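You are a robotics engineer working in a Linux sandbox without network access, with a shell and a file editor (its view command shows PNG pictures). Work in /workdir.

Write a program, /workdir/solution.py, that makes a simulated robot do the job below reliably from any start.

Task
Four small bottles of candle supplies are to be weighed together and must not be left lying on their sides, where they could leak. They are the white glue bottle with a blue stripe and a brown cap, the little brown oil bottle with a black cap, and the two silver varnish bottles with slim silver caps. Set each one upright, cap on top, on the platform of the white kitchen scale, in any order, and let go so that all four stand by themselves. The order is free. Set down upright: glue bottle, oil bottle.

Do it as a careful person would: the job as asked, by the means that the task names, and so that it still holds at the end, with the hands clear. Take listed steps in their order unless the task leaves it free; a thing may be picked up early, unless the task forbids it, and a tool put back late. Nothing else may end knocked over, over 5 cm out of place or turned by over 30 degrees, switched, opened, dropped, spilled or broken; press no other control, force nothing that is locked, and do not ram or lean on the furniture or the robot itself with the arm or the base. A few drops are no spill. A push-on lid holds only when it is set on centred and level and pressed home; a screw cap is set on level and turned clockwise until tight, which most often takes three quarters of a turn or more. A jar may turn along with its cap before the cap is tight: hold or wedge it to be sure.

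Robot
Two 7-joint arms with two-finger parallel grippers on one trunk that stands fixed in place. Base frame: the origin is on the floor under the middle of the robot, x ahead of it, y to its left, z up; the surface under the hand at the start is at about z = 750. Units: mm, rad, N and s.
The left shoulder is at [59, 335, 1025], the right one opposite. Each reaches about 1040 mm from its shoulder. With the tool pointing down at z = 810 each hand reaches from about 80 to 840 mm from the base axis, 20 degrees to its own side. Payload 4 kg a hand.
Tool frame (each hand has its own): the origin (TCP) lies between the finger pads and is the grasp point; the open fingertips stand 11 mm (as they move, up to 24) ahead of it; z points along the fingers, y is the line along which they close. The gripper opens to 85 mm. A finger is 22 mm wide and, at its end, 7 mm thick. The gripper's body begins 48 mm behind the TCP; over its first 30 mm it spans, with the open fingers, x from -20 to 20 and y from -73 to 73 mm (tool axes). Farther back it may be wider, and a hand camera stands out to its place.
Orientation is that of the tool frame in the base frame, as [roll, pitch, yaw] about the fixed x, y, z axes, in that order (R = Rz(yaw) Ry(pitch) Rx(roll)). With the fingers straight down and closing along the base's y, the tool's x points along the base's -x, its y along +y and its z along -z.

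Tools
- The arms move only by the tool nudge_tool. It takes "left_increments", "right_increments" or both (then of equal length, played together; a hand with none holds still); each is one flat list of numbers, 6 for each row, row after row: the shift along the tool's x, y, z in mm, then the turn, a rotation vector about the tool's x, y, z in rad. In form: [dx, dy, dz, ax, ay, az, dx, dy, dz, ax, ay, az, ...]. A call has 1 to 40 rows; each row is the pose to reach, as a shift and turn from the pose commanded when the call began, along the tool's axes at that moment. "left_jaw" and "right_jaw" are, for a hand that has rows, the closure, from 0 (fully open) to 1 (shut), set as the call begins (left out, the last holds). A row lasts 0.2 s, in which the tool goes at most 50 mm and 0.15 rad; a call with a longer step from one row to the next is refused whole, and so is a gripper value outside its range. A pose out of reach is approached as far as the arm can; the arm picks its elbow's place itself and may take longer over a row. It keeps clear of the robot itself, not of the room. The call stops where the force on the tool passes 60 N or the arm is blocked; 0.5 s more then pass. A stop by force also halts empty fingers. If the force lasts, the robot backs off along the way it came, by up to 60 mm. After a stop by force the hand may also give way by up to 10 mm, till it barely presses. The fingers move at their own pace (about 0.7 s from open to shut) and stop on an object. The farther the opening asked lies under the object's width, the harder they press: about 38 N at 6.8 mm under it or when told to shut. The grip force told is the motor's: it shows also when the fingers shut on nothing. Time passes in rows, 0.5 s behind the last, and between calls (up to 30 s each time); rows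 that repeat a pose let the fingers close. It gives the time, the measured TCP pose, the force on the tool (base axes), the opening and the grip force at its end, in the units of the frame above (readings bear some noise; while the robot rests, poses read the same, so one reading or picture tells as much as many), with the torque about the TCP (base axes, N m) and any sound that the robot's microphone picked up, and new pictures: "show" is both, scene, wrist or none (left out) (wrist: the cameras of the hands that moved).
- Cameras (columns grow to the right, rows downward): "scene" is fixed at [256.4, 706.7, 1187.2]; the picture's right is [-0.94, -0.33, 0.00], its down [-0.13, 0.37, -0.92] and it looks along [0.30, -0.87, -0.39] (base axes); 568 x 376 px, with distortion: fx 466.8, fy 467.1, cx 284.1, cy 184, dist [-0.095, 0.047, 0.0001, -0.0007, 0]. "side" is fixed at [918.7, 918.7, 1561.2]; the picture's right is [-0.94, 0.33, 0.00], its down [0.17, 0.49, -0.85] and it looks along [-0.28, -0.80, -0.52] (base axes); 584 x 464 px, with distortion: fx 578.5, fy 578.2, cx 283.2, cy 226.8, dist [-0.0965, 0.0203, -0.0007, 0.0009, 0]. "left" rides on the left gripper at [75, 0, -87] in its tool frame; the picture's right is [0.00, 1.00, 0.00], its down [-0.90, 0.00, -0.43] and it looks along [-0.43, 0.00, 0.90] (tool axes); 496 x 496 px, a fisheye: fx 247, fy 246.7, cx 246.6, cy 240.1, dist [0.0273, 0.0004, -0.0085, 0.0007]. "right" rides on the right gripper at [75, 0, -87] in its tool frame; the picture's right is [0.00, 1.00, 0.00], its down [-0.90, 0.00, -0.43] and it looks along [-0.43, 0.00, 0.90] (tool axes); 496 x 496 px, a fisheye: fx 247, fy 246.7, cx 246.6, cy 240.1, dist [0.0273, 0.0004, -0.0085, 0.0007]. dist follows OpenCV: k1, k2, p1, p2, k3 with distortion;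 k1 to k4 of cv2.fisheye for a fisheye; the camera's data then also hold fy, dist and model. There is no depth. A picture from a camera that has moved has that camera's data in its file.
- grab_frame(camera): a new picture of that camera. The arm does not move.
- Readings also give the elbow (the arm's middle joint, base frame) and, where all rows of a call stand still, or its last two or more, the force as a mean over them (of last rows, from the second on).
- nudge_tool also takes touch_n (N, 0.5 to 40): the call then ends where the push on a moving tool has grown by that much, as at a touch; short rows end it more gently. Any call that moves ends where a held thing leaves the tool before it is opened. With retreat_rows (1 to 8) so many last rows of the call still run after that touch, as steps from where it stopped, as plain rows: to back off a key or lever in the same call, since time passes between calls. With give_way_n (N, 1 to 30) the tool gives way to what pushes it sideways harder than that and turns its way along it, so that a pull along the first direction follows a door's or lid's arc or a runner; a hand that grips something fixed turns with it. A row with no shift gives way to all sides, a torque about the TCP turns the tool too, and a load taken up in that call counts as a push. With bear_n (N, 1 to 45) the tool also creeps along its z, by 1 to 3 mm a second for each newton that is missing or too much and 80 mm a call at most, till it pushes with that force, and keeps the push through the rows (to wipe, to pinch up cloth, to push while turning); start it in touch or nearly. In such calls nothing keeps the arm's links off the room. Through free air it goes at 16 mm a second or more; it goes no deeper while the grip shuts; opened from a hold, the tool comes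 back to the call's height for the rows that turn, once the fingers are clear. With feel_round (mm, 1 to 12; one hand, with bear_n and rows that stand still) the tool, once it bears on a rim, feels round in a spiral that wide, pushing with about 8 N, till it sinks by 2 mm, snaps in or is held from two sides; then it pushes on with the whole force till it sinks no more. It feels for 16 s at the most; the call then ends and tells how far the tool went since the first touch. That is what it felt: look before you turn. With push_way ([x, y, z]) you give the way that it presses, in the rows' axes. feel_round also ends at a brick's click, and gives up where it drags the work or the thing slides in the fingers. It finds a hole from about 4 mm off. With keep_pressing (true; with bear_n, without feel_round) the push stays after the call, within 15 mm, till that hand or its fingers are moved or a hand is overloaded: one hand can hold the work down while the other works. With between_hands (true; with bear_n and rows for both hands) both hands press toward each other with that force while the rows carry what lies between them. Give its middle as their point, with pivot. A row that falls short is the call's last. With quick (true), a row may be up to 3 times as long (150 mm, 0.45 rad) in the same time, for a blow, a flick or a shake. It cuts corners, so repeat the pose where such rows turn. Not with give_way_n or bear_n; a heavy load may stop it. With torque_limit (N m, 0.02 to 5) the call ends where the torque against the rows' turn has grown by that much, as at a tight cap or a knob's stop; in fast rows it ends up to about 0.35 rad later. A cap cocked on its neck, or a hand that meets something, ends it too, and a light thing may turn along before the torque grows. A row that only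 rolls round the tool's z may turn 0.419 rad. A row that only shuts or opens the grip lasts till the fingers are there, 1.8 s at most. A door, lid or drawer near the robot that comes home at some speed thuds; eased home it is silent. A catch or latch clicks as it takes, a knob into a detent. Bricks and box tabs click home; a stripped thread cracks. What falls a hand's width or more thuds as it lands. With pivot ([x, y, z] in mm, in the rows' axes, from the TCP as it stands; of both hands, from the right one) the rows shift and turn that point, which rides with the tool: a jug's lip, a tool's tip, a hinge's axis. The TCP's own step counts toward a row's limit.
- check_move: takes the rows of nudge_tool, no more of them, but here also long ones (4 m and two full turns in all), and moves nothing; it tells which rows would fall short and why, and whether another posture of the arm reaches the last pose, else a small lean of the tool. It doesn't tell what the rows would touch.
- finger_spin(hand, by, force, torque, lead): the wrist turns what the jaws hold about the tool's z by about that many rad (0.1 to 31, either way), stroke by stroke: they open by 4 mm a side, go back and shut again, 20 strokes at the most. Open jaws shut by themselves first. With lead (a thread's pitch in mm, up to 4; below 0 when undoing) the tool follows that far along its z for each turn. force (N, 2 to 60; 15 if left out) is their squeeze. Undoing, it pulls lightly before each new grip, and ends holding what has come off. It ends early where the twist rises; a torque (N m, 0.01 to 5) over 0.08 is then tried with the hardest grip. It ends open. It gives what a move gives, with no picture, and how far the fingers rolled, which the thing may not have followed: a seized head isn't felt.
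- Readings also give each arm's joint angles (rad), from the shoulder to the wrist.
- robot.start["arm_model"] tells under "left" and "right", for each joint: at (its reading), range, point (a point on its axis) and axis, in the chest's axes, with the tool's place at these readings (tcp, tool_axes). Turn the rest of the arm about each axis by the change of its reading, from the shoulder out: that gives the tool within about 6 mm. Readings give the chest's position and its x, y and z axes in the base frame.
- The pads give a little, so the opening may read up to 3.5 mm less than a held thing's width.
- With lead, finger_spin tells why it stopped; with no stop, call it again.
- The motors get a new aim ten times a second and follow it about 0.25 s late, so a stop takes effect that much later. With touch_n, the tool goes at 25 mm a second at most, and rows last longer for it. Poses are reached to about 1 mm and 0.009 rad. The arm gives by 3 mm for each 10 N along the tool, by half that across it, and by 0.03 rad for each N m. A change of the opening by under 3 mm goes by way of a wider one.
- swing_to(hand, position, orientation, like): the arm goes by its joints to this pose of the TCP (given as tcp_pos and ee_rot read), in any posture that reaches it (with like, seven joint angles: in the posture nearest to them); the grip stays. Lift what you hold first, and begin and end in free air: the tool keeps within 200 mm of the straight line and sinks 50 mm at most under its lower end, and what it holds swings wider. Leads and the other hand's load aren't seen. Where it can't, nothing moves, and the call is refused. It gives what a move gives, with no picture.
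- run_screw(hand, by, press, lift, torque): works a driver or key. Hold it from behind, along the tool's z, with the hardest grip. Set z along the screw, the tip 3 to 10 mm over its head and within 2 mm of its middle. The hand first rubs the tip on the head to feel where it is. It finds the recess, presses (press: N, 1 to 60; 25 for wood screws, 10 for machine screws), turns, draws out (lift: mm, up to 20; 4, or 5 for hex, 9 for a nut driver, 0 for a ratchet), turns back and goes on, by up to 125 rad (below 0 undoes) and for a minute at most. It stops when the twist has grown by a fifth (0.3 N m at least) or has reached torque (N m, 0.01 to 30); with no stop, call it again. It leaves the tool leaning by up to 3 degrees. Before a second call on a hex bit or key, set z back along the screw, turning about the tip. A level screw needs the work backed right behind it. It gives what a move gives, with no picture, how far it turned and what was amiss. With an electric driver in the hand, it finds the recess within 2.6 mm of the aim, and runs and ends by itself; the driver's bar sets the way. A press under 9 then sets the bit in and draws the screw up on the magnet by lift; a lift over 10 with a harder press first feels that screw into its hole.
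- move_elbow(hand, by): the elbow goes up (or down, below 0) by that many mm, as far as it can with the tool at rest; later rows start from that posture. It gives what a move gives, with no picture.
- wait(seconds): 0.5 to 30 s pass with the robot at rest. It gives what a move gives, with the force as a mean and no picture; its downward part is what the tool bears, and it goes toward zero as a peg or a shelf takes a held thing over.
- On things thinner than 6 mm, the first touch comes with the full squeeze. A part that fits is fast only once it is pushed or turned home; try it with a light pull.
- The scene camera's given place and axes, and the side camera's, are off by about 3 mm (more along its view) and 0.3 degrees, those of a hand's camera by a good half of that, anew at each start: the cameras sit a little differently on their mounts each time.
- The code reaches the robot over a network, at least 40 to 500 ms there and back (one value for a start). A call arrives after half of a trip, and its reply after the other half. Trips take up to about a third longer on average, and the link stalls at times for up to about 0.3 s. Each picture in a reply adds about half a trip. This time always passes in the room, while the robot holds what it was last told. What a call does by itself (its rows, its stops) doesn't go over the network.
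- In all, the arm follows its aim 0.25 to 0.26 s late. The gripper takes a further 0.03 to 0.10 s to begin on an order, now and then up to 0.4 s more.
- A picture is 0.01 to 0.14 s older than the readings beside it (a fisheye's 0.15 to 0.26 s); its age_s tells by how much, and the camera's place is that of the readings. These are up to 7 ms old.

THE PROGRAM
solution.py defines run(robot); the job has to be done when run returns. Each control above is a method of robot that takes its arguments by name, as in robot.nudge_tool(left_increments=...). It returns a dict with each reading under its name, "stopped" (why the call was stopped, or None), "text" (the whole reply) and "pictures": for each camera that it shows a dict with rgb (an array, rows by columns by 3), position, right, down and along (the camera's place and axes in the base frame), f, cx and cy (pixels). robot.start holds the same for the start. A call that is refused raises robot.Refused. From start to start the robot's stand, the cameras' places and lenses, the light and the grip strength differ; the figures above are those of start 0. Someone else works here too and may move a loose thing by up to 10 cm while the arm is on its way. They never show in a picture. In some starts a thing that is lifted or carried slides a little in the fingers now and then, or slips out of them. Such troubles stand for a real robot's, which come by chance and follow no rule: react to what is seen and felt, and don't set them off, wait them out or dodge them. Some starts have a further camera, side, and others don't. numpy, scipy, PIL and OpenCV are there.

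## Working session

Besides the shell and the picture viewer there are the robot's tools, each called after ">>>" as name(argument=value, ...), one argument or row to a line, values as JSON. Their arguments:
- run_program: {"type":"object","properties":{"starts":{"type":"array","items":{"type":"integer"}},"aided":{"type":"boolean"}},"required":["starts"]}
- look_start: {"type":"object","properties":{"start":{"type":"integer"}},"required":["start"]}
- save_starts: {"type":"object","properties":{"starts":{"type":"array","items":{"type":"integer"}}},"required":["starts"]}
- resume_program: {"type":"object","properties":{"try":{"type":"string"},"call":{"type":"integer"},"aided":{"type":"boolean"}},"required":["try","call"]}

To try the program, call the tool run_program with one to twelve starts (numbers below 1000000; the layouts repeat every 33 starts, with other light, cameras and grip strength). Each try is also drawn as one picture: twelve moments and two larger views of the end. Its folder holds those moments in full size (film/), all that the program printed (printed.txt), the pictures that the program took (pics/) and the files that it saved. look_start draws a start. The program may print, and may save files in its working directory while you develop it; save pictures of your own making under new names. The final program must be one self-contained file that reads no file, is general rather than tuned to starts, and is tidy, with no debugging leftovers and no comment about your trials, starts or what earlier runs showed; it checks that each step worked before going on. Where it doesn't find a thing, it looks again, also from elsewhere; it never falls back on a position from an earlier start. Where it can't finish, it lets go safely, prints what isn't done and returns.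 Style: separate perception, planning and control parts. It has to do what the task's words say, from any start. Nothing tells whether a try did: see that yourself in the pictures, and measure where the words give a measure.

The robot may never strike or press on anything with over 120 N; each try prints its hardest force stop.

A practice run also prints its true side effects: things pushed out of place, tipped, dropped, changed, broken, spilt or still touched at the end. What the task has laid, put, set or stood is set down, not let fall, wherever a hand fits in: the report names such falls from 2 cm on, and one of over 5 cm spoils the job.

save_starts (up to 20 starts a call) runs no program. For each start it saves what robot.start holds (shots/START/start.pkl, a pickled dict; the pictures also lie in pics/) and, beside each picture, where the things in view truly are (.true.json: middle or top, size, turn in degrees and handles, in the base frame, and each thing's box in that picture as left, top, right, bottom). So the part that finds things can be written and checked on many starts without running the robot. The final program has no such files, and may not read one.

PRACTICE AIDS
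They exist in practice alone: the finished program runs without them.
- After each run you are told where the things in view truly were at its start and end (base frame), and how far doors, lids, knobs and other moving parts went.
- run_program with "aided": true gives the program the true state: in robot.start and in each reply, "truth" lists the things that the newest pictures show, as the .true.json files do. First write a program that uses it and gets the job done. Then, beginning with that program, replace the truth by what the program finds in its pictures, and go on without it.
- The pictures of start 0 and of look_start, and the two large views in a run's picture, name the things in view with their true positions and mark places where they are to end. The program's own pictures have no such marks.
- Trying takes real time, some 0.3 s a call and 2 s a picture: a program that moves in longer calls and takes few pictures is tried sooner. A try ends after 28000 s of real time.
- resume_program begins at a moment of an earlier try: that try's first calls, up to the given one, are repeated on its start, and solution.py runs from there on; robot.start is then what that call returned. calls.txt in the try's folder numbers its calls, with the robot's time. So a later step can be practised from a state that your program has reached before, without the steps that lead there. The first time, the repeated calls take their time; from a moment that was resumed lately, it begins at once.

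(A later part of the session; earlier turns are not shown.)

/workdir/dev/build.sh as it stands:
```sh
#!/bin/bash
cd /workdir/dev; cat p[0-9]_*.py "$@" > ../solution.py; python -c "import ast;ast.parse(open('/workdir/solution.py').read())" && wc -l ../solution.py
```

```bash
cd /workdir && cat dev/p4_plan.py dev/p5_control.py
```

```text
# ======================================================================================
# Planning
# ======================================================================================

# Places for the feet on the platform, the back row first; the last ones serve if others are taken.
SLOTS = ((25, -42), (25, 42), (-35, -42), (-35, 42), (25, 0), (-35, 0), (-5, -45), (-5, 45), (-5, 0),
         (45, -45), (45, 45), (45, 0), (-45, -47), (-45, 47), (-45, 0))
SLOT_SPACING = 45.0
STAGE = (-205.0, 0.0, 20.0)  # before the scale: where a carried bottle is looked at
GATE = (-100.0, 0.0, 15.0)   # the way onto the platform leads over the display, wide of the button


def shoulder(hand):
    return SHOULDER * [1, SIDE[hand], 1]


def bearing(hand, point):
    offset = point - shoulder(hand)
    return np.arctan2(offset[1], offset[0])


def wrist(pose):
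    return pose.at - WRIST_TO_TCP * pose.axes[:, 2]


def overreaches(hand, pose):
    """Whether the arm, with its elbow up, would be stretched or its wrist bent to the limit."""
    span = np.linalg.norm(wrist(pose) - shoulder(hand))
    if span > UPPER_ARM + FOREARM - 13:
        return True
    out = unit(wrist(pose) - shoulder(hand))
    bend = np.arccos(np.clip((FOREARM ** 2 + span ** 2 - UPPER_ARM ** 2) / (2 * FOREARM * span), -1, 1))
    forearm = np.cos(bend) * out - np.sin(bend) * unit(UP - out[2] * out)
    return np.arccos(forearm @ pose.axes[:, 2]) > 1.95


def reachable(hand, pose):
    twist = SIDE[hand] * (pose.yaw - bearing(hand, wrist(pose)))
    is_cramped = np.linalg.norm(wrist(pose) - shoulder(hand)) < 250
    return 8 * DEG < twist < 345 * DEG and not is_cramped and not overreaches(hand, pose)


def drawn_in(hand, pose):
    """The pose, drawn level toward the shoulder as far as is needed to reach it."""
    for _ in range(50):
        if not overreaches(hand, pose):
            break
        pose = pose.shifted(-5 * level(bearing(hand, wrist(pose))))
    return pose


def camera_pose(position, yaw, pitch):
    pose = Pose(np.array(position, float), yaw, pitch)
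    return pose.shifted(-pose.axes @ CAMERA_IN_TOOL)


def table_look(hand, variant=0):
    x, y, z, yaw = ((560, 170, 1050, 0), (460, 320, 1050, 25), (630, 130, 1050, 0))[variant % 3]
    return camera_pose([x, SIDE[hand] * y, z], SIDE[hand] * yaw * DEG, 0.0)


def scale_look(hand, scale):
    position = scale.point(-185, SIDE[hand] * 140, 235)
    return camera_pose(position, bearing(hand, position) + SIDE[hand] * 15 * DEG, 20 * DEG)


def watch_pose(hand, scale):
    """The free hand looks across the platform from the side, with its camera on top."""
    return camera_pose(scale.point(-75, SIDE[hand] * 225, 250), SIDE[hand] * 108 * DEG, -45 * DEG)


def standby_pose(hand, scale):
    return watch_pose(hand, scale).shifted([-70, SIDE[hand] * 80, 140])


def grip_of(kind, lean, height):
    """A bottle in the tool's frame, gripped at this lean with the fingertips just above its table."""
    over_table = 3.0 + fingertip(0) * np.cos(lean) + PAD_HALF_WIDTH * abs(np.sin(lean))
    foot = (kind.radius - over_table) * lean_axis(lean + np.pi / 2) - (height + 17 * np.sin(lean)) * lean_axis(lean)
    return Bottle(kind, foot, lean_axis(lean))


def pose_for(held, foot, yaw, standing):
    """The tool pose in which the held bottle stands on this foot, or lies with its cap toward yaw."""
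    pose = Pose(np.array(foot, float), yaw, standing * np.pi / 2 - held.lean)
    return pose.shifted(-pose.axes @ held.foot)


def lying_pose(hand, held, foot, heading):
    return pose_for(held, foot, wrapped(heading, bearing(hand, foot) + SIDE[hand] * np.pi), False)


def standing_poses(hand, held, foot):
    return [pose_for(held, foot, bearing(hand, foot) + SIDE[hand] * turn * DEG, True) for turn in (10, 25, 40, 60)]


def release_opening(kind):
    return 2 * kind.radius + 20


def between(start, goal, step, turn_step):
    """Evenly spaced poses after start, up to the goal."""
    distance, turn = start.gap(goal)
    count = int(np.ceil(max(distance / step, turn / turn_step, 1)))
    return [start.toward(goal, (i + 1) / count) for i in range(count)]


@dataclass
class Grasp:
    hand: str
    pose: Pose
    held: Bottle
    width: float    # of the fingers on the bottle
    opening: float  # of the fingers on their way to it
    put: Pose       # where the hand takes the bottle: on the platform, or else to lie better on the table
    to_scale: bool

    @property
    def look(self):
        """From here the hand's camera has the whole bottle in view."""
        pose = camera_pose(self.pose.carry(self.held).middle, self.pose.yaw, np.clip(self.pose.pitch, -25 * DEG, 25 * DEG))
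        return pose.shifted(-200 * pose.axes @ CAMERA_AXIS)


class Planner:
    """Plans for one bottle among the things round it."""

    def __init__(self, ground, scale, others):
        self.ground, self.scale, self.others = ground, scale, others
        self.heights = ground.heights(scale, others)

    def intrusion(self, points):
        """How deep points reach into what is there (below 0: how far they clear it)."""
        return self.heights[self.ground.index(points)] - points[:, 2]

    def hand_intrusion(self, pose, opening):
        return self.intrusion(pose.place(hand_points(round(opening))))

    def route(self, hand, start, goals, opening, margin, held=None):
        """A way through the goals that rises wherever the hand or its load would not clear things."""
        poses = [start]
        for goal in goals:
            poses += [drawn_in(hand, pose) for pose in between(poses[-1], goal, 12.0, 0.06)[:-1]] + [goal]
        body = np.vstack([hand_points(round(opening))] + ([held.surface()] if held else []))
        needed = np.array([max(0.0, self.intrusion(pose.place(body)).max() + margin) for pose in poses])
        apart = abs(np.subtract.outer(*[np.arange(len(poses))] * 2))
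        lifts = (needed - 6.0 * np.maximum(apart - 2, 0)).max(1)
        raised = [pose.shifted(lift * UP) for pose, lift in zip(poses, lifts)]
        return raised[:-1:2] + raised[-1:]

    def over_scale(self, put, held, place):
        """The pose turned like put, with the bottle's foot at a place given in the scale's axes."""
        return put.shifted(self.scale.point(*place) - put.carry(held).foot)

    def put_on_scale(self, hand, held, clearance):
        """The pose that stands the bottle on the first free slot that the hand fits at, or None."""
        for slot in SLOTS:
            foot = self.scale.point(*slot)
            if any(np.linalg.norm((other.middle - foot)[:2]) < SLOT_SPACING for other in self.others):
                continue
            for pose in standing_poses(hand, held, foot):
                if (reachable(hand, pose) and self.intrusion(pose.carry(held).surface()).max() < 1
                        and self.hand_intrusion(pose, release_opening(held.kind)).max() < -clearance):
                    return pose
        return None

    def put_on_table(self, hand, held, near):
        """The pose that lays or stands the bottle on a free spot, handy for a new grip, or None."""
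        free = (self.heights == TABLE_Z) & (self.ground.off_table == 0)
        room = self.ground.CELL * cv2.distanceTransform(free.astype(np.uint8), cv2.DIST_L2, 3)
        spots = self.ground.cells[::8, ::8][room[::8, ::8] > 58]
        for spot in spots[np.argsort(np.linalg.norm(spots - near, axis=1))]:
            headings = SIDE[hand] * np.array([90, 135]) * DEG
            feet = spot + held.kind.radius * UP - held.kind.length / 2 * level(headings)
            poses = [lying_pose(hand, held, foot, heading) for foot, heading in zip(feet, headings)]
            for pose in poses + standing_poses(hand, held, spot):
                if reachable(hand, pose) and self.hand_intrusion(pose, release_opening(held.kind)).max() < 6:
                    return pose
        return None

    def grasps(self, bottle):
        """Ways to take the bottle, the best first.

        A lean near 45 degrees suits both picking and standing it up. Where no such lean is in reach,
        a steeper grip serves to lay the bottle another way round.
        """
        kind, options = bottle.kind, []
        for hand, lean, shift, gap in product(SIDE, range(-45, 56, 5), (0, 7, -7, -14, 30), (13, 7)):
            held = grip_of(kind, lean * DEG, kind.grip_height + shift)
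            width, to_scale = kind.width_at(kind.grip_height + shift), lean >= 30
            if bottle.standing:
                poses = standing_poses(hand, held, bottle.foot) if to_scale else []
            else:
                poses = [lying_pose(hand, held, bottle.foot, np.arctan2(bottle.axis[1], bottle.axis[0]))]
            for pose in (pose for pose in poses if reachable(hand, pose)):
                crowding = sum(self.hand_intrusion(pose, opening).clip(0).sum() for opening in (width, width + 2 * gap))
                cost = (crowding + (abs(lean - 45) if to_scale else 100 + abs(lean))
                        + 2 * abs(shift) + 3 * (13 - gap) + 30 * (hand != self.worker(bottle)))
                options.append((cost, hand, pose, held, width, width + 2 * gap, to_scale))
        for _, hand, pose, held, width, opening, to_scale in sorted(options, key=lambda option: option[0]):
            put = self.put_on_scale(hand, held, 8.0) if to_scale else self.put_on_table(hand, held, bottle.middle)
            grasp = Grasp(hand, pose, held, width, opening, put, to_scale)
            if put and reachable(hand, grasp.look):
                yield grasp

    @staticmethod
    def worker(bottle):
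        """The hand on the side that the cap points to, which has the shorter turn to make."""
        return "left" if (bottle.middle + 600 * bottle.axis)[1] > 0 else "right"


# ======================================================================================
# Control
# ======================================================================================

class Trouble(Exception):
    """A step didn't work out."""


class Arms:
    """Moves the hands through poses in the base frame and keeps their newest readings."""
    ROWS_PER_CALL = 24  # keeps a call's whole turn under half a revolution
    TURN_STEP = 0.125

    def __init__(self, robot):
        self.robot = robot
        self.pose, self.opening = {}, {}
        self.jaw = dict.fromkeys(SIDE, 0.0)
        self._note(robot.start, dict.fromkeys(SIDE, 0.0))

    def _note(self, reply, yaws):
        for hand in SIDE:
            axes = Rotation.from_euler("xyz", reply[f"{hand}_ee_rot"]).as_matrix()
            self.pose[hand] = Pose.from_axes(reply[f"{hand}_tcp_pos"], axes, yaws[hand])
            self.opening[hand] = float(np.clip(reply[f"{hand}_grip_width"], 0, FULL_OPENING))

    def _rows(self, hand, poses):
        now = self.pose[hand]
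        rows = [[*(pose.at - now.at) @ now.axes, *Rotation.from_matrix(now.axes.T @ pose.axes).as_rotvec()]
                for pose in poses]
        return {f"{hand}_increments": [float(number) for row in rows for number in row]}

    def _nudge(self, hand, poses, **options):
        yaws = {side: pose.yaw for side, pose in self.pose.items()} | {hand: poses[len(poses) // 2].yaw}
        try:
            reply = self.robot.nudge_tool(**self._rows(hand, poses), **{f"{hand}_jaw": self.jaw[hand]}, **options)
        except self.robot.Refused as refusal:
            raise Trouble(f"a move was refused: {refusal}") from refusal
        self._note(reply, yaws)
        return reply["stopped"]

    def _follow(self, hand, path, step, **options):
        """Run along the path; returns why the robot stopped, or None at its end."""
        poses = [self.pose[hand]]
        for goal in path:
            poses += between(poses[-1], goal, step, self.TURN_STEP)
        for first in range(1, len(poses), self.ROWS_PER_CALL):
            stopped = self._nudge(hand, poses[first:first + self.ROWS_PER_CALL], **options)
            if stopped:
                return stopped
        distance, turn = self.pose[hand].gap(path[-1])
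        if distance > 6 or turn > 0.08:
            raise Trouble(f"the {hand} hand fell short by {distance:.0f} mm and {turn:.2f} rad")
        return None

    def move(self, hand, path, step=40.0):
        stopped = self._follow(hand, path, step)
        if stopped:
            raise Trouble(f"the {hand} hand was {stopped}")

    def feel(self, hand, path, force, step):
        """Go slowly along the path until the hand meets something; returns whether it did."""
        return self._follow(hand, path, step, touch_n=force) is not None

    def aim_fingers(self, hand, opening):
        """The fingers go to this opening as the hand's next move begins."""
        self.jaw[hand] = float(1 - opening / FULL_OPENING)

    def set_fingers(self, hand, opening):
        self.aim_fingers(hand, opening)
        self._nudge(hand, [self.pose[hand]] * 4)

    def holds(self, hand):
        return self.jaw[hand] == 1 and self.opening[hand] > 8

    def can_follow(self, hand, path):
        try:
            return f"{hand} hand would fall short" not in self.robot.check_move(**self._rows(hand, path))
        except self.robot.Refused:
            return False

    def look(self, hand):
        picture = self.robot.grab_frame(camera=hand)["pictures"][hand]
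        return View(picture, [(self.pose[side], self.opening[side]) for side in SIDE])
```

```bash
cd /workdir && cat dev/p6_task.py; cat dev/tail.py; cat dev/scr1.py; cat pr.sh
```

```text
# ======================================================================================
# The task
# ======================================================================================

class Job:
    ROUNDS = 8
    UPRIGHT = 4 * DEG     # a tilt that needs no correcting
    SELF_RIGHTING = 12 * DEG  # a tilt from which a bottle settles on its foot

    def __init__(self, robot):
        self.arms = Arms(robot)
        self.scale = self.ground = None
        self.bottles = []     # all that are known, but for the one being moved
        self.held = None      # that one, in the tool's frame
        self.tried = []       # where grasps have been begun

    def run(self):
        for _ in range(self.ROUNDS):
            try:
                self.survey()
                waiting = [bottle for bottle in self.bottles if not self.scale.carries(bottle)]
                if not self.missing():
                    break
                waiting.sort(key=lambda bottle: (self.scale.beyond(bottle.middle, Scale.BODY) > 0, bottle.middle[1]))
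                if not sum(self.transfer(bottle) for bottle in waiting):
                    break
            except Trouble as trouble:
                print(f"Looking again, since {trouble}.")
                self.let_go()
        self.withdraw()
        missing = self.missing()
        print(f"Not done: no {', no '.join(missing)} was seen standing on the scale." if missing
              else "All four bottles stand on the scale.")

    def missing(self):
        """The names of the bottles that don't stand on the platform yet."""
        done = [bottle.kind for bottle in self.bottles if self.scale.carries(bottle)]
        return [kind.name for kind in KINDS for _ in range(kind.count - done.count(kind))]

    def planner(self):
        return Planner(self.ground, self.scale, self.bottles)

    def travel(self, hand, goal, opening=4.0):
        """Take an empty hand to a pose, over whatever is known to be in the way."""
        self.arms.aim_fingers(hand, opening)
        start = self.arms.pose[hand]
        distance, turn = start.gap(goal)
        if distance > 4 or turn > 0.03:
            way = self.planner().route(hand, start, [goal], max(opening, self.arms.opening[hand]), 25.0) if self.scale else []
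            self.arms.move(hand, way + [goal])

    # ---- looking ----

    def look_with_both(self, pose_of):
        for hand in sorted(SIDE, key=lambda hand: -SIDE[hand] * (pose_of(hand).at - self.arms.pose[hand].at)[1]):
            self.travel(hand, pose_of(hand))
        return [self.arms.look(hand) for hand in SIDE]

    def survey(self):
        """Find the scale and the bottles; while any is amiss, look from other places and farther."""
        table_views, scale_views, scale = [], [], None
        for variant in range(3):
            table_views += self.look_with_both(lambda hand: table_look(hand, variant))
            scale = scale or find_scale(table_views[-2:]) or (self.scale if variant else None)
            if not scale:
                continue
            self.scale, self.ground = scale, Ground(table_views)
            if not scale_views:
                scale_views = self.look_with_both(lambda hand: scale_look(hand, scale))
                self.scale = scale = find_scale(scale_views) or scale
            self.bottles = find_bottles(table_views + scale_views, self.ground, scale)
            for bottle in self.bottles:
                self.ground.explain(bottle)
            if len(self.bottles) == BOTTLE_COUNT:
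                return
        if not scale:
            raise Trouble("the scale wasn't found")

    def look_closely(self, hand, bottle):
        """The bottle as the hand above it sees it now."""
        surface = self.scale.centre[2] if self.scale.beyond(bottle.middle, Scale.BODY) < 0 else TABLE_Z
        found = bottle_candidates([self.arms.look(hand)], bottle.kind, bottle.standing, surface,
                                  lambda places: np.linalg.norm((places - bottle.middle)[..., :2], axis=-1) < 45)
        best = max(found, key=lambda other: other.score, default=None)
        if not best or np.linalg.norm(best.middle - bottle.middle) > 12 or best.axis @ bottle.axis < 0.97:
            raise Trouble(f"the {bottle.kind.name} isn't where it was")
        return best

    def look_at_held(self, hand):
        """Bring the bottle's place in the hand up to date; returns the free hand's view."""
        if not self.arms.holds(hand):
            raise Trouble(f"the {self.held.kind.name} has left the fingers")
        view = self.arms.look(OTHER[hand])
        held = find_held(view, self.arms.pose[hand], self.held)
        if held.score < 0.2:
            raise Trouble(f"the {held.kind.name} can't be made out in the hand")
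        self.held = held
        return view

    # ---- moving a bottle ----

    def transfer(self, bottle):
        """Stand one bottle on the scale, or lay it handier; returns whether there was a way to take it."""
        grasp = self.choose_grasp(bottle)
        if not grasp:
            print(f"No way to take the {bottle.kind.name} as it lies.")
            return False
        hand = grasp.hand
        self.pick(grasp, bottle)
        if grasp.to_scale:
            self.carry(hand, [self.planner().over_scale(grasp.put, self.held, STAGE)])
            self.stand_on_scale(hand)
        else:
            self.set_on_table(hand, grasp.put)
        return True

    def choose_grasp(self, bottle):
        """The best grasp that the robot confirms it reaches; another one where some have failed."""
        others = [other for other in self.bottles if other is not bottle]
        failed = sum(np.linalg.norm(bottle.middle - place) < 12 for place in self.tried)
        grasps = list(islice(Planner(self.ground, self.scale, others).grasps(bottle), 40))
        skip = min(5 * failed, len(grasps) // 2)
        for grasp in grasps[skip:]:
            self.travel(OTHER[grasp.hand], standby_pose(OTHER[grasp.hand], self.scale))
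            way = [self.arms.pose[grasp.hand]]
            for goal in (grasp.look, grasp.pose, grasp.put):
                way += [drawn_in(grasp.hand, pose) for pose in between(way[-1], goal, 150.0, 0.5)]
            if self.arms.can_follow(grasp.hand, way[1:]):
                return grasp
        return None

    def pick(self, grasp, bottle):
        hand, arms = grasp.hand, self.arms
        self.travel(hand, grasp.look, FULL_OPENING)
        seen = self.look_closely(hand, bottle)
        turn = 0.0 if bottle.standing else np.cross(bottle.axis, seen.axis)[2]
        pose = pose_for(grasp.held, seen.foot, grasp.pose.yaw + turn, bottle.standing)
        approach = -45 * pose.axes[:, 2] if bottle.standing else 35 * UP
        self.tried.append(bottle.middle)
        arms.aim_fingers(hand, grasp.opening)
        if arms.feel(hand, [pose.shifted(approach), pose], 6.0, 8.0) and arms.pose[hand].gap(pose)[0] > 4:
            raise Trouble(f"the fingers met something on their way to the {bottle.kind.name}")
        arms.set_fingers(hand, 0.0)
        if abs(arms.opening[hand] - grasp.width) > 5:
            arms.set_fingers(hand, grasp.opening)
            raise Trouble(f"the fingers didn't close on the {bottle.kind.name}")
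        self.bottles = [other for other in self.bottles if other is not bottle]
        self.held = grasp.held
        arms.move(hand, [pose.shifted(22 * UP)], 12.0)

    def carry(self, hand, goals):
        """Take the held bottle through the goals, low over what lies between."""
        if self.arms.holds(hand):
            way = self.planner().route(hand, self.arms.pose[hand], goals, self.arms.opening[hand], 8.0, self.held)
            self.arms.move(hand, way, 30.0)
        if not self.arms.holds(hand):
            raise Trouble(f"the {self.held.kind.name} has left the fingers")

    def lower(self, hand, put):
        """Go down past the pose until the bottle meets what is under it."""
        if not self.arms.feel(hand, [put.shifted(-15 * UP)], 3.0, 2.0):
            raise Trouble(f"nothing took the {self.held.kind.name}'s weight")

    def release(self, hand, away):
        """Open the fingers and draw them away; returns the bottle as it was left."""
        left = self.arms.pose[hand].carry(self.held)
        self.arms.set_fingers(hand, release_opening(self.held.kind))
        self.held = None
        self.arms.move(hand, [self.arms.pose[hand].shifted(away)], 15.0)
        return left

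    def stand_on_scale(self, hand):
        arms, watcher = self.arms, OTHER[hand]
        self.travel(watcher, watch_pose(watcher, self.scale))
        scale = find_scale([self.look_at_held(hand)])
        if scale and np.linalg.norm(scale.centre - self.scale.centre) > 12:
            raise Trouble("the scale has been moved")
        for attempt in range(4):
            planner = self.planner()
            put = planner.put_on_scale(hand, self.held, 3.0)
            if not put:
                raise Trouble(f"the {self.held.kind.name} sits too far askew in the hand")
            way = [arms.pose[hand].shifted(8 * UP)] if attempt else [planner.over_scale(put, self.held, GATE)]
            self.carry(hand, way + [put.shifted(12 * UP)])
            self.lower(hand, put)
            self.look_at_held(hand)
            bottle = arms.pose[hand].carry(self.held)
            is_down = bottle.foot[2] - self.scale.centre[2] < 8 and self.scale.carries(bottle)
            if is_down and bottle.tilt < (self.UPRIGHT if attempt < 2 else self.SELF_RIGHTING):
                break
        else:
            raise Trouble(f"the {self.held.kind.name} doesn't come down upright")
        left = self.release(hand, -80 * arms.pose[hand].axes[:, 2])
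        stood = settle_bottle([arms.look(watcher)], left.kind, [*left.foot[:2], 0], True, self.scale.centre[2])
        self.bottles.append(stood)
        if stood.score < BELIEVED or not self.scale.carries(stood):
            raise Trouble(f"the {left.kind.name} isn't seen standing")

    def set_on_table(self, hand, put):
        self.carry(hand, [put.shifted(15 * UP)])
        self.lower(hand, put)
        standing = put.carry(self.held).standing
        self.bottles.append(self.release(hand, -80 * put.axes[:, 2] if standing else 60 * UP))

    # ---- getting out of trouble ----

    def let_go(self):
        """Put down what a hand still holds, and lift the hands off the work."""
        for hand in SIDE:
            for step in (self.put_back, self.drop_gently, self.rise):
                try:
                    step(hand)
                except Trouble as trouble:
                    print(f"While letting go, {trouble}.")
        self.held = None

    def put_back(self, hand):
        if self.arms.holds(hand):
            put = self.planner().put_on_table(hand, self.held, self.scale.point(*STAGE))
            if put:
                self.set_on_table(hand, put)

    def drop_gently(self, hand):
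        if self.arms.holds(hand):
            self.arms.feel(hand, [self.arms.pose[hand].shifted(-150 * UP)], 3.0, 4.0)
            self.arms.set_fingers(hand, release_opening(self.held.kind))

    def rise(self, hand):
        pose = self.arms.pose[hand]
        if pose.at[2] < TABLE_Z + 130:
            self.arms.move(hand, [pose.shifted(70 * UP - 40 * pose.axes[:, 2])], 15.0)

    def withdraw(self):
        for hand in SIDE:
            try:
                self.travel(hand, table_look(hand))
            except Trouble as trouble:
                print(f"While drawing back, {trouble}.")


def run(robot):
    Job(robot).run()


# ---- dev tail ----
import pickle as _pickle, time as _time, traceback as _tb
_run = run
_NAMES={'wick glue bottle':GLUE,'rose oil bottle':OIL,'base coat bottle':VARNISH,'top coat bottle':VARNISH}
class _Proxy:
    def __init__(s,robot):
        s._r=robot; s.Refused=robot.Refused; s.start=robot.start; s.log=[]; s.truth={}; s.fresh=set(); s.last=robot.start; s.n=0; s._note(robot.start)
    def _note(s,r):
        for t in r.get('truth',[]):
            if 'bottle' in t['name'] or 'pan' in t['name']: s.truth[t['name']]=t
    def __getattr__(s,name):
        f=getattr(s._r,name)
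        def call(**kw):
            r=f(**kw); s.n+=1; s._note(r)
            if name=='nudge_tool':
                s.last=r
                if r['stopped'] and 'changed by as much' not in r['stopped']: print('   STOP',s.n,r['stopped'][:150])
            if name=='check_move' and any('short' in k for k in r): print('   CHECK',s.n,r['text'][:260].replace('\n',' '))
            if name=='grab_frame': s.log.append((s.n,_tb.extract_stack()[-3].name,r['pictures'],{k:v for k,v in s.last.items() if k not in('pictures','truth')},{t['name']:t for t in r.get('truth',[])},dict(s.truth),s.job.held and (s.job.held.kind.name,s.job.held.foot,s.job.held.axis)))
            return r
        return call
    def true(s,b):
        out=[]
        for n,k in _NAMES.items():
            if k is b.kind and n in s.truth and n+' cap' in s.truth:
                c=np.array(s.truth[n]['centre']); a=unit(np.array(s.truth[n+' cap']['centre'])-c)
                out.append(Bottle(k,c-a*s.truth[n]['size'][2]/2,a,s.truth[n]['tilt']))
        return min(out,key=lambda t:np.linalg.norm(t.middle-b.middle)) if out else None
    def show(s,tag,b):
        t=s.true(b); e='' if t is None else 'err %s %.1f true tilt %s'%(np.round(b.foot-t.foot).astype(int),np.degrees(np.arccos(np.clip(b.axis@t.axis,-1,1))),t.score)
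        print('  %d %s %s %.2f %s tilt %.0f'%(s.n,tag,b.kind.name[:4],b.score,np.round(b.foot).astype(int),b.tilt/DEG),e)
def _instrument(p):
    def wrap(name,after):
        f=getattr(Job,name)
        def g(self,*a,**k):
            r=f(self,*a,**k); after(self,r,*a); return r
        setattr(Job,name,g)
    def survey(j,r):
        print('  %d survey t=%.0f scale'%(p.n,p.last['time']),np.round(j.scale.centre),round(j.scale.yaw/DEG,1),[(b.kind.name[0],round(b.score,2),'S' if b.standing else 'L',*map(int,b.middle[:2])) for b in j.bottles])
    wrap('survey',survey)
    wrap('look_closely',lambda j,r,h,b:p.show('close',r))
    wrap('look_at_held',lambda j,r,h:p.show('held w%.1f'%j.arms.opening[h],j.arms.pose[h].carry(j.held)))
    wrap('stand_on_scale',lambda j,r,h:p.show('stood',j.bottles[-1]))
    wrap('choose_grasp',lambda j,g,b:g and print('  %d grasp'%p.n,b.kind.name[:4],g.hand,'lean %.0f yaw %.0f open %.0f put yaw %.0f'%(g.held.lean/DEG,g.pose.yaw/DEG,g.opening,g.put.yaw/DEG),g.to_scale))
def _before(job,p): pass
def run(robot):
    p=_Proxy(robot)
    if not hasattr(Job,'_plain'): Job._plain=dict(Job.__dict__)
    for k,v in Job._plain.items():
        if callable(v) and not k.startswith('__'): setattr(Job,k,v)
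    _instrument(p)
    try:
        p.job=Job(p); _before(p.job,p); p.job.run()
    except Exception: _tb.print_exc(file=__import__('sys').stdout)
    print('time',p.last['time'],'calls',p.n,'pics',len(p.log))
    _pickle.dump(p.log,open('log.pkl','wb'))
    print('END'+' '*3000)

def _lay(job,bottle,x,y,heading,standing,surface,rng):
    others=[o for o in job.bottles if o is not bottle]; P=Planner(job.ground,job.scale,others); k=bottle.kind
    for hand in rng.permutation(list(SIDE)):
      for lean in ([45,40,35] if standing else [0,15,-15,30,-30,45,-45]):
        held=grip_of(k,lean*DEG,k.grip_height)
        pose=lying_pose(hand,held,bottle.foot,np.arctan2(bottle.axis[1],bottle.axis[0]))
        if standing: put=standing_poses(hand,held,np.array([x,y,surface]))[1]
        else: put=lying_pose(hand,held,np.array([x,y,surface+k.radius])-k.length/2*level(heading),heading)
        g=Grasp(str(hand),pose,held,2*k.radius,2*k.radius+26,put,False)
        if not(reachable(hand,pose) and reachable(hand,put) and reachable(hand,g.look)): continue
        if P.hand_intrusion(put,release_opening(k)).max()>0 or P.intrusion(put.carry(held).surface()).max()>2 or P.hand_intrusion(pose,g.opening).max()>0: continue
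        job.travel(OTHER[hand],standby_pose(OTHER[hand],job.scale))
        way=[job.arms.pose[hand]]
        for goal in (g.look,g.pose,g.put): way+=[drawn_in(hand,q) for q in between(way[-1],goal,150,.5)]
        if not job.arms.can_follow(g.hand,way[1:]): continue
        job.pick(g,bottle); job.set_on_table(g.hand,put)
        print('  SCRAMBLED',k.name,int(x),int(y),int(heading/DEG),standing,surface,hand,lean); return True
    return False
def _before(job,p):
    rng=np.random.default_rng(int(p.start['left_tcp_pos'][2]*10+p.start['right_tcp_pos'][0]*10))
    job.survey(); c=job.scale.centre
    for bottle in [job.bottles[i] for i in rng.permutation(4)[:3]]:
        for t in range(40):
            mode=rng.choice(['lie','stand','scale'],p=[.6,.2,.2]) if t%8==0 else mode
            if mode=='scale': x,y,z=c[0]+rng.uniform(-90,20),c[1]+rng.uniform(-20,40),c[2]
            else: x,y,z=c[0]+rng.uniform(-400,-170),c[1]+rng.uniform(-380,330),750.
            try:
                if _lay(job,bottle,x,y,rng.uniform(-np.pi,np.pi),mode=='stand',z,rng): break
            except Trouble as e:
                print('  scramble trouble',e); job.let_go(); job.tried=[]; return
    job.tried=[]; print('  ---- scrambled at call',p.n)
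#!/bin/bash
for d in /workdir/runs/$1*; do echo "== $(basename $d)"; sed 's/ *$//' $d/printed.txt | grep -v '^END' | cut -c1-${2:-200}; done
```

```bash
cd /workdir && ./pr.sh 012_start24 220; ./pr.sh 012_start26 220; ls runs/012_start26; cat runs/012_start26/calls.txt | head -120 | cut -c1-200
```

```text
== 012_start24
  8 survey t=12 scale [844.  23. 768.] -0.2 [('g', 0.87, 'L', 617, -291), ('o', 0.82, 'L', 550, 29), ('v', 0.6, 'L', 549, 191), ('v', 0.54, 'L', 546, -127)]
  12 close varn 0.58 [548 233 765] tilt 90 err [-2  1  1] 1.4 true tilt 88
  SCRAMBLED varnish bottle 821 25 -142 False 768.0 right 30
  22 close varn 0.70 [545 -86 765] tilt 90 err [-3  2  1] 1.5 true tilt 88
  SCRAMBLED varnish bottle 449 -70 92 False 750.0 right 0
  36 close oil  0.73 [546  67 762] tilt 90 err [ 0  2 -1] 1.7 true tilt 92
  SCRAMBLED oil bottle 446 130 42 False 750.0 left 0
  ---- scrambled at call 44
  52 survey t=122 scale [843.  23. 768.] -0.2 [('g', 0.86, 'L', 617, -290), ('o', 0.85, 'L', 451, 130), ('v', 0.63, 'L', 816, 27), ('v', 0.53, 'L', 447, -68)]
  54 grasp varn right lean 45 yaw -143 open 57 put yaw 11 True
  57 close varn 0.70 [851  57 783] tilt 90 err [0 3 1] 1.8 true tilt 88
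  64 held w30.2 varn 0.53 [644  26 795] tilt 6 err [ 2  0 -1] 1.4 true tilt 4
  67 held w30.2 varn 0.47 [867 -18 769] tilt 1 err [2 1 0] 2.2 true tilt 1
  70 stood varn 0.61 [866 -21 768] tilt 0 err [-1 -1  0] 0.0 true tilt 0
  72 grasp glue right lean 35 yaw -45 open 59 put yaw 1 True
  74 close glue 0.96 [ 587 -259  766] tilt 90 err [-2 -1  0] 0.1 true tilt 90
  80 held w32.4 glue 0.84 [644  23 785] tilt 1 err [3 0 0] 1.0 true tilt 1
  83 held w32.4 glue 0.66 [864  65 769] tilt 1 err [-1 -1  1] 0.4 true tilt 2
  86 stood glue 0.92 [865  63 768] tilt 0 err [ 0 -3  0] 0.0 true tilt 0
  89 grasp varn left lean 45 yaw 92 open 57 put yaw -15 True
  91 close varn 0.63 [ 450 -110  765] tilt 90 err [ 0 -3  1] 1.5 true tilt 88
  97 held w30.2 varn 0.63 [639  24 793] tilt 1 err [-2  1  4] 1.2 true tilt 1
Looking again, since the varnish bottle sits too far askew in the hand.
  110 survey t=266 scale [843.  25. 768.] -0.3 [('g', 0.96, 'S', 863, 64), ('o', 0.87, 'L', 451, 131), ('v', 0.76, 'S', 865, -20), ('v', 0.58, 'L', 628, 21)]
  112 grasp varn left lean 45 yaw 90 open 57 put yaw -15 True
  114 close varn 0.64 [631 -18 765] tilt 90 err [ 1 -2  1] 1.5 true tilt 88
  120 held w30.1 varn 0.58 [637  26 790] tilt 1 err [-3  0  3] 1.7 true tilt 2
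  123 held w30.1 varn 0.65 [808 -16 772] tilt 1 err [-2  0  3] 1.9 true tilt 1
  126 stood varn 0.88 [809 -12 768] tilt 0 err [-1  4  0] 0.0 true tilt 0
  128 grasp oil  left lean 45 yaw 42 open 49 put yaw -10 True
  130 close oil  0.49 [423 105 762] tilt 90 err [-1  0 -1] 1.6 true tilt 92
  136 held w22.3 oil  0.67 [639  26 790] tilt 0 err [ 0 -1  3] 1.9 true tilt 1
  139 held w22.3 oil  0.62 [805  67 771] tilt 1 err [-3  0  3] 0.9 true tilt 1
  142 stood oil  0.90 [806  73 768] tilt 0 err [-2  6  0] 0.0 true tilt 0
  150 survey t=357 scale [843.  22. 768.] -0.3 [('g', 0.92, 'S', 863, 64), ('o', 0.91, 'S', 806, 66), ('v', 0.77, 'S', 808, -17), ('v', 0.75, 'S', 865, -20)]
All four bottles stand on the scale.
time 372.1 calls 152 pics 37
== 012_start26
  8 survey t=11 scale [844.  26. 768.] 0.3 [('g', 0.88, 'L', 619, -286), ('o', 0.83, 'L', 550, 29), ('v', 0.59, 'L', 547, -126), ('v', 0.58, 'L', 548, 190)]
   CHECK 10 right hand would fall short: row 8, 9, 10, 11, 12 (row 8: joint 7 at its end (1 is at the shoulder); short by 4.0 mm and 2.094 rad; another posture of the arm reaches the last pose)
  13 close glue 0.93 [ 589 -258  766] tilt 90 err [0 0 0] 0.4 true tilt 90
  SCRAMBLED glue bottle 449 -324 -92 False 750.0 right 0
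  25 close varn 0.73 [549 233 765] tilt 90 err [-1  1  1] 1.4 true tilt 88
  SCRAMBLED varnish bottle 831 60 130 False 768.0 left 30
  36 close oil  0.93 [546  65 762] tilt 90 err [ 0 -1 -1] 1.6 true tilt 92
  SCRAMBLED oil bottle 502 -131 152 True 750.0 right 45
  ---- scrambled at call 43
  51 survey t=121 scale [843.  24. 768.] -0.5 [('g', 0.86, 'L', 450, -323), ('o', 0.68, 'S', 501, -130), ('v', 0.61, 'L', 547, -126), ('v', 0.6, 'L', 830, 58)]
  53 grasp varn left lean 40 yaw 131 open 57 put yaw -14 True
  55 close varn 0.72 [861  31 783] tilt 90 err [ 1 -1  1] 1.6 true tilt 88
  62 held w30.5 varn 0.62 [637  25 787] tilt 2 err [-1  0 -1] 2.0 true tilt 2
  65 held w30.5 varn 0.51 [870 -19 765] tilt 1 err [ 0 -1 -3] 1.5 true tilt 1
  68 stood varn 0.84 [870 -20 768] tilt 0 err [ 0 -1  0] 0.0 true tilt 0
  71 grasp glue right lean 35 yaw -93 open 59 put yaw 16 True
  73 close glue 0.97 [ 451 -283  766] tilt 90 err [ 0 -1  0] 0.1 true tilt 90
  79 held w32.2 glue 0.85 [641  25 788] tilt 0 err [3 1 2] 0.5 true tilt 0
  82 held w32.2 glue 0.72 [869  65 770] tilt 1 err [2 0 2] 0.6 true tilt 0
  85 stood glue 0.91 [870  63 768] tilt 0 err [ 3 -2  0] 0.0 true tilt 0
  87 grasp oil  right lean 45 yaw 15 open 49 put yaw 13 True
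  89 close oil  0.83 [ 503 -131  750] tilt 0 err [1 0 0] 0.0 true tilt 0
Looking again, since the right hand fell short by 50 mm and 0.05 rad.
  99 survey t=240 scale [843.  24. 768.] -0.1 [('g', 0.96, 'S', 866, 64), ('v', 0.75, 'S', 870, -18), ('o', 0.67, 'S', 501, -130), ('v', 0.55, 'L', 547, -126)]
  101 grasp oil  right lean 40 yaw -15 open 49 put yaw 13 True
  103 close oil  0.74 [ 503 -132  750] tilt 0 err [ 1 -1  0] 0.0 true tilt 0
  109 held w24.0 oil  0.63 [642  24 789] tilt 1 err [1 0 1] 0.9 true tilt 0
  112 held w24.0 oil  0.92 [807 -17 770] tilt 0 err [1 1 2] 0.2 true tilt 1
  115 stood oil  0.98 [808 -20 768] tilt 0 err [ 3 -3  0] 0.0 true tilt 0
  117 grasp varn right lean 45 yaw -90 open 57 put yaw 18 True
  119 close varn 0.57 [548 -88 765] tilt 90 err [0 0 1] 1.5 true tilt 88
  125 held w30.3 varn 0.58 [643  25 789] tilt 0 err [1 0 2] 1.8 true tilt 2
  128 held w30.3 varn 0.79 [808  68 771] tilt 2 err [1 0 2] 0.9 true tilt 2
  131 stood varn 0.73 [808  66 768] tilt 0 err [ 2 -2  0] 0.0 true tilt 0
  139 survey t=336 scale [844.  25. 768.] 0.1 [('g', 0.99, 'S', 866, 65), ('o', 0.93, 'S', 804, -17), ('v', 0.78, 'S', 806, 68), ('v', 0.75, 'S', 870, -18)]
All four bottles stand on the scale.
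time 349.0 calls 141 pics 36
calls.txt
film
film.png
log.pkl
pics
printed.txt
solution.py
1 2.1 s nudge_tool
2 4.2 s nudge_tool
3 4.4 s grab_frame
4 4.9 s grab_frame
5 8.2 s nudge_tool
6 10.6 s nudge_tool
7 10.8 s grab_frame
8 11.1 s grab_frame
9 24.6 s nudge_tool
10 24.9 s check_move
11 25.1 s check_move
12 29.3 s nudge_tool
13 29.5 s grab_frame
14 34.0 s nudge_tool
15 35.9 s nudge_tool
16 37.1 s nudge_tool
17 39.6 s nudge_tool
18 42.1 s nudge_tool
19 43.8 s nudge_tool
20 45.3 s nudge_tool
21 49.7 s nudge_tool
22 49.9 s check_move
23 56.3 s nudge_tool
24 57.4 s nudge_tool
25 57.6 s grab_frame
26 62.2 s nudge_tool
27 64.1 s nudge_tool
28 65.2 s nudge_tool
29 70.3 s nudge_tool
30 73.2 s nudge_tool
31 74.9 s nudge_tool
32 76.4 s nudge_tool
33 81.0 s nudge_tool
34 81.2 s check_move
35 86.3 s nudge_tool
36 86.5 s grab_frame
37 90.9 s nudge_tool
38 92.8 s nudge_tool
39 93.9 s nudge_tool
40 99.7 s nudge_tool
41 102.1 s nudge_tool
42 103.8 s nudge_tool
43 105.7 s nudge_tool
44 110.2 s nudge_tool
45 114.9 s nudge_tool
46 115.1 s grab_frame
47 115.5 s grab_frame
48 119.0 s nudge_tool
49 121.3 s nudge_tool
50 121.5 s grab_frame
51 121.9 s grab_frame
52 135.2 s nudge_tool
53 135.4 s check_move
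54 141.6 s nudge_tool
55 141.8 s grab_frame
56 146.3 s nudge_tool
57 148.2 s nudge_tool
58 149.4 s nudge_tool
59 156.2 s nudge_tool
60 157.5 s nudge_tool
61 160.2 s nudge_tool
62 160.4 s grab_frame
63 164.3 s nudge_tool
64 167.1 s nudge_tool
65 167.3 s grab_frame
66 169.3 s nudge_tool
67 171.4 s nudge_tool
68 171.6 s grab_frame
69 178.7 s nudge_tool
70 179.6 s nudge_tool
71 179.8 s check_move
72 185.0 s nudge_tool
73 185.2 s grab_frame
74 189.6 s nudge_tool
75 191.4 s nudge_tool
76 192.6 s nudge_tool
77 197.7 s nudge_tool
78 200.4 s nudge_tool
79 200.6 s grab_frame
80 204.2 s nudge_tool
81 206.9 s nudge_tool
82 207.1 s grab_frame
83 209.2 s nudge_tool
84 211.2 s nudge_tool
85 211.4 s grab_frame
86 214.6 s nudge_tool
87 214.8 s check_move
88 219.8 s nudge_tool
89 220.1 s grab_frame
90 222.8 s nudge_tool
91 224.8 s nudge_tool
92 229.1 s nudge_tool
93 233.9 s nudge_tool
94 234.1 s grab_frame
95 234.5 s grab_frame
96 237.6 s nudge_tool
97 240.1 s nudge_tool
98 240.3 s grab_frame
99 240.6 s grab_frame
100 254.7 s nudge_tool
101 254.9 s check_move
102 259.6 s nudge_tool
103 259.9 s grab_frame
104 264.6 s nudge_tool
105 266.5 s nudge_tool
106 267.7 s nudge_tool
107 270.4 s nudge_tool
108 273.2 s nudge_tool
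109 273.4 s grab_frame
110 276.6 s nudge_tool
111 279.2 s nudge_tool
112 279.5 s grab_frame
113 281.5 s nudge_tool
114 283.4 s nudge_tool
115 283.6 s grab_frame
116 286.8 s nudge_tool
117 287.0 s check_move
118 293.6 s nudge_tool
119 293.9 s grab_frame
120 298.2 s nudge_tool
```

```bash
cd /workdir/dev && cat data.py viz.py && cat > t20.py <<'EOF'
import pickle, sys, numpy as np
from data import *
log=pickle.load(open('/workdir/runs/012_start24/log.pkl','rb'))
for e in log: print(e[0],e[1],list(e[2]),e[6] and e[6][0])
EOF
./build.sh; python t20.py
```

```text
import pickle,glob,sys,numpy as np
sys.path.insert(0,'/workdir/dev')
import types
def load_solution():
    m=types.ModuleType('sol'); sys.modules['sol']=m
    src=''.join(open(f).read() for f in sorted(glob.glob('/workdir/dev/p[0-9]_*.py')))
    open('/tmp/sol_src.py','w').write(src)
    exec(compile(src,'/tmp/sol_src.py','exec'),m.__dict__); return m
S=load_solution()
from scipy.spatial.transform import Rotation as Rot
NAMES={'wick glue bottle':S.GLUE,'rose oil bottle':S.OIL,'base coat bottle':S.VARNISH,'top coat bottle':S.VARNISH}
def pose(r,h): return S.Pose.from_axes(r[h+'_tcp_pos'],Rot.from_euler('xyz',r[h+'_ee_rot']).as_matrix(),0)
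def view(pics,cam,r): return S.View(pics[cam],[(pose(r,h),r[h+'_grip_width']) for h in('left','right')])
def true_bottle(tr,n):
    if n not in tr or n+' cap' not in tr: return None
    b=np.array(tr[n]['centre']); c=np.array(tr[n+' cap']['centre']); 
    if not 30<np.linalg.norm(c-b)<48: return None
    a=(c-b)/np.linalg.norm(c-b)
    return S.Bottle(NAMES[n],b-a*tr[n]['size'][2]/2,a)
def start_data(s):
    from summ import truth
    st=pickle.load(open(f'/workdir/shots/{s}/start.pkl','rb'))
    return st,{t['name']:t for t in truth(s)}
from data import *
import cv2
from PIL import Image
def outline_px(v,b):
    rec={}
    old=v.edge_support
    def spy(points,tangents,grain):
        rec['p']=v.project(points)[0]; r=old(points,tangents,grain); rec['s']=r[0][0]; rec['seen']=r[1][0]; return r
    v.edge_support=spy; S.outline_support(v,b.kind,b.foot[None],b.axis[None],0); del v.edge_support
    return rec
def crop(v,b,size=300,edges=False,extra=None,span=60):
    c=v.project(b.middle); h=span*247/np.linalg.norm(b.middle-v.position); k=size/(2*h)
    M=np.array([[k,0,size/2-k*c[0]],[0,k,size/2-k*c[1]]],np.float32)
    src=v.picture['rgb'] if not edges else np.dstack([np.clip(np.linalg.norm(v.edges[0],axis=-1)*200,0,255).astype(np.uint8)]*3)
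    im=cv2.warpAffine(src,M,(size,size),flags=cv2.INTER_CUBIC)
    r=outline_px(v,b)
    for p,s,seen in zip(r['p'],r['s'],r['seen']):
        q=tuple(int(x) for x in M@[*p,1]); cv2.circle(im,q,1,(0,0,255) if not seen else (0,255,0) if s>0.3 else (255,0,0),-1)
    if extra is not None:
        for p in outline_px(v,extra)['p']: cv2.circle(im,tuple(int(x) for x in M@[*p,1]),1,(255,255,0),-1)
    return im
def sheet(ims,cols,path='/tmp/a.png'):
    ims=list(ims)+[np.zeros_like(ims[0])]*(-len(ims)%cols)
    Image.fromarray(np.vstack([np.hstack(ims[i:i+cols]) for i in range(0,len(ims),cols)])).save(path)
1212 ../solution.py
3 look_with_both ['right'] None
4 look_with_both ['left'] None
7 look_with_both ['right'] None
8 look_with_both ['left'] None
12 look_closely ['right'] None
22 look_closely ['right'] None
36 look_closely ['left'] None
47 look_with_both ['right'] None
48 look_with_both ['left'] None
51 look_with_both ['right'] None
52 look_with_both ['left'] None
57 look_closely ['right'] None
64 look_at_held ['left'] varnish bottle
67 look_at_held ['left'] varnish bottle
70 stand_on_scale ['left'] None
74 look_closely ['right'] None
80 look_at_held ['left'] glue bottle
83 look_at_held ['left'] glue bottle
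86 stand_on_scale ['left'] None
91 look_closely ['left'] None
97 look_at_held ['right'] varnish bottle
105 look_with_both ['right'] None
106 look_with_both ['left'] None
109 look_with_both ['right'] None
110 look_with_both ['left'] None
114 look_closely ['left'] None
120 look_at_held ['right'] varnish bottle
123 look_at_held ['right'] varnish bottle
126 stand_on_scale ['right'] None
130 look_closely ['left'] None
136 look_at_held ['right'] oil bottle
139 look_at_held ['right'] oil bottle
142 stand_on_scale ['right'] None
145 look_with_both ['right'] None
146 look_with_both ['left'] None
149 look_with_both ['right'] None
150 look_with_both ['left'] None
```

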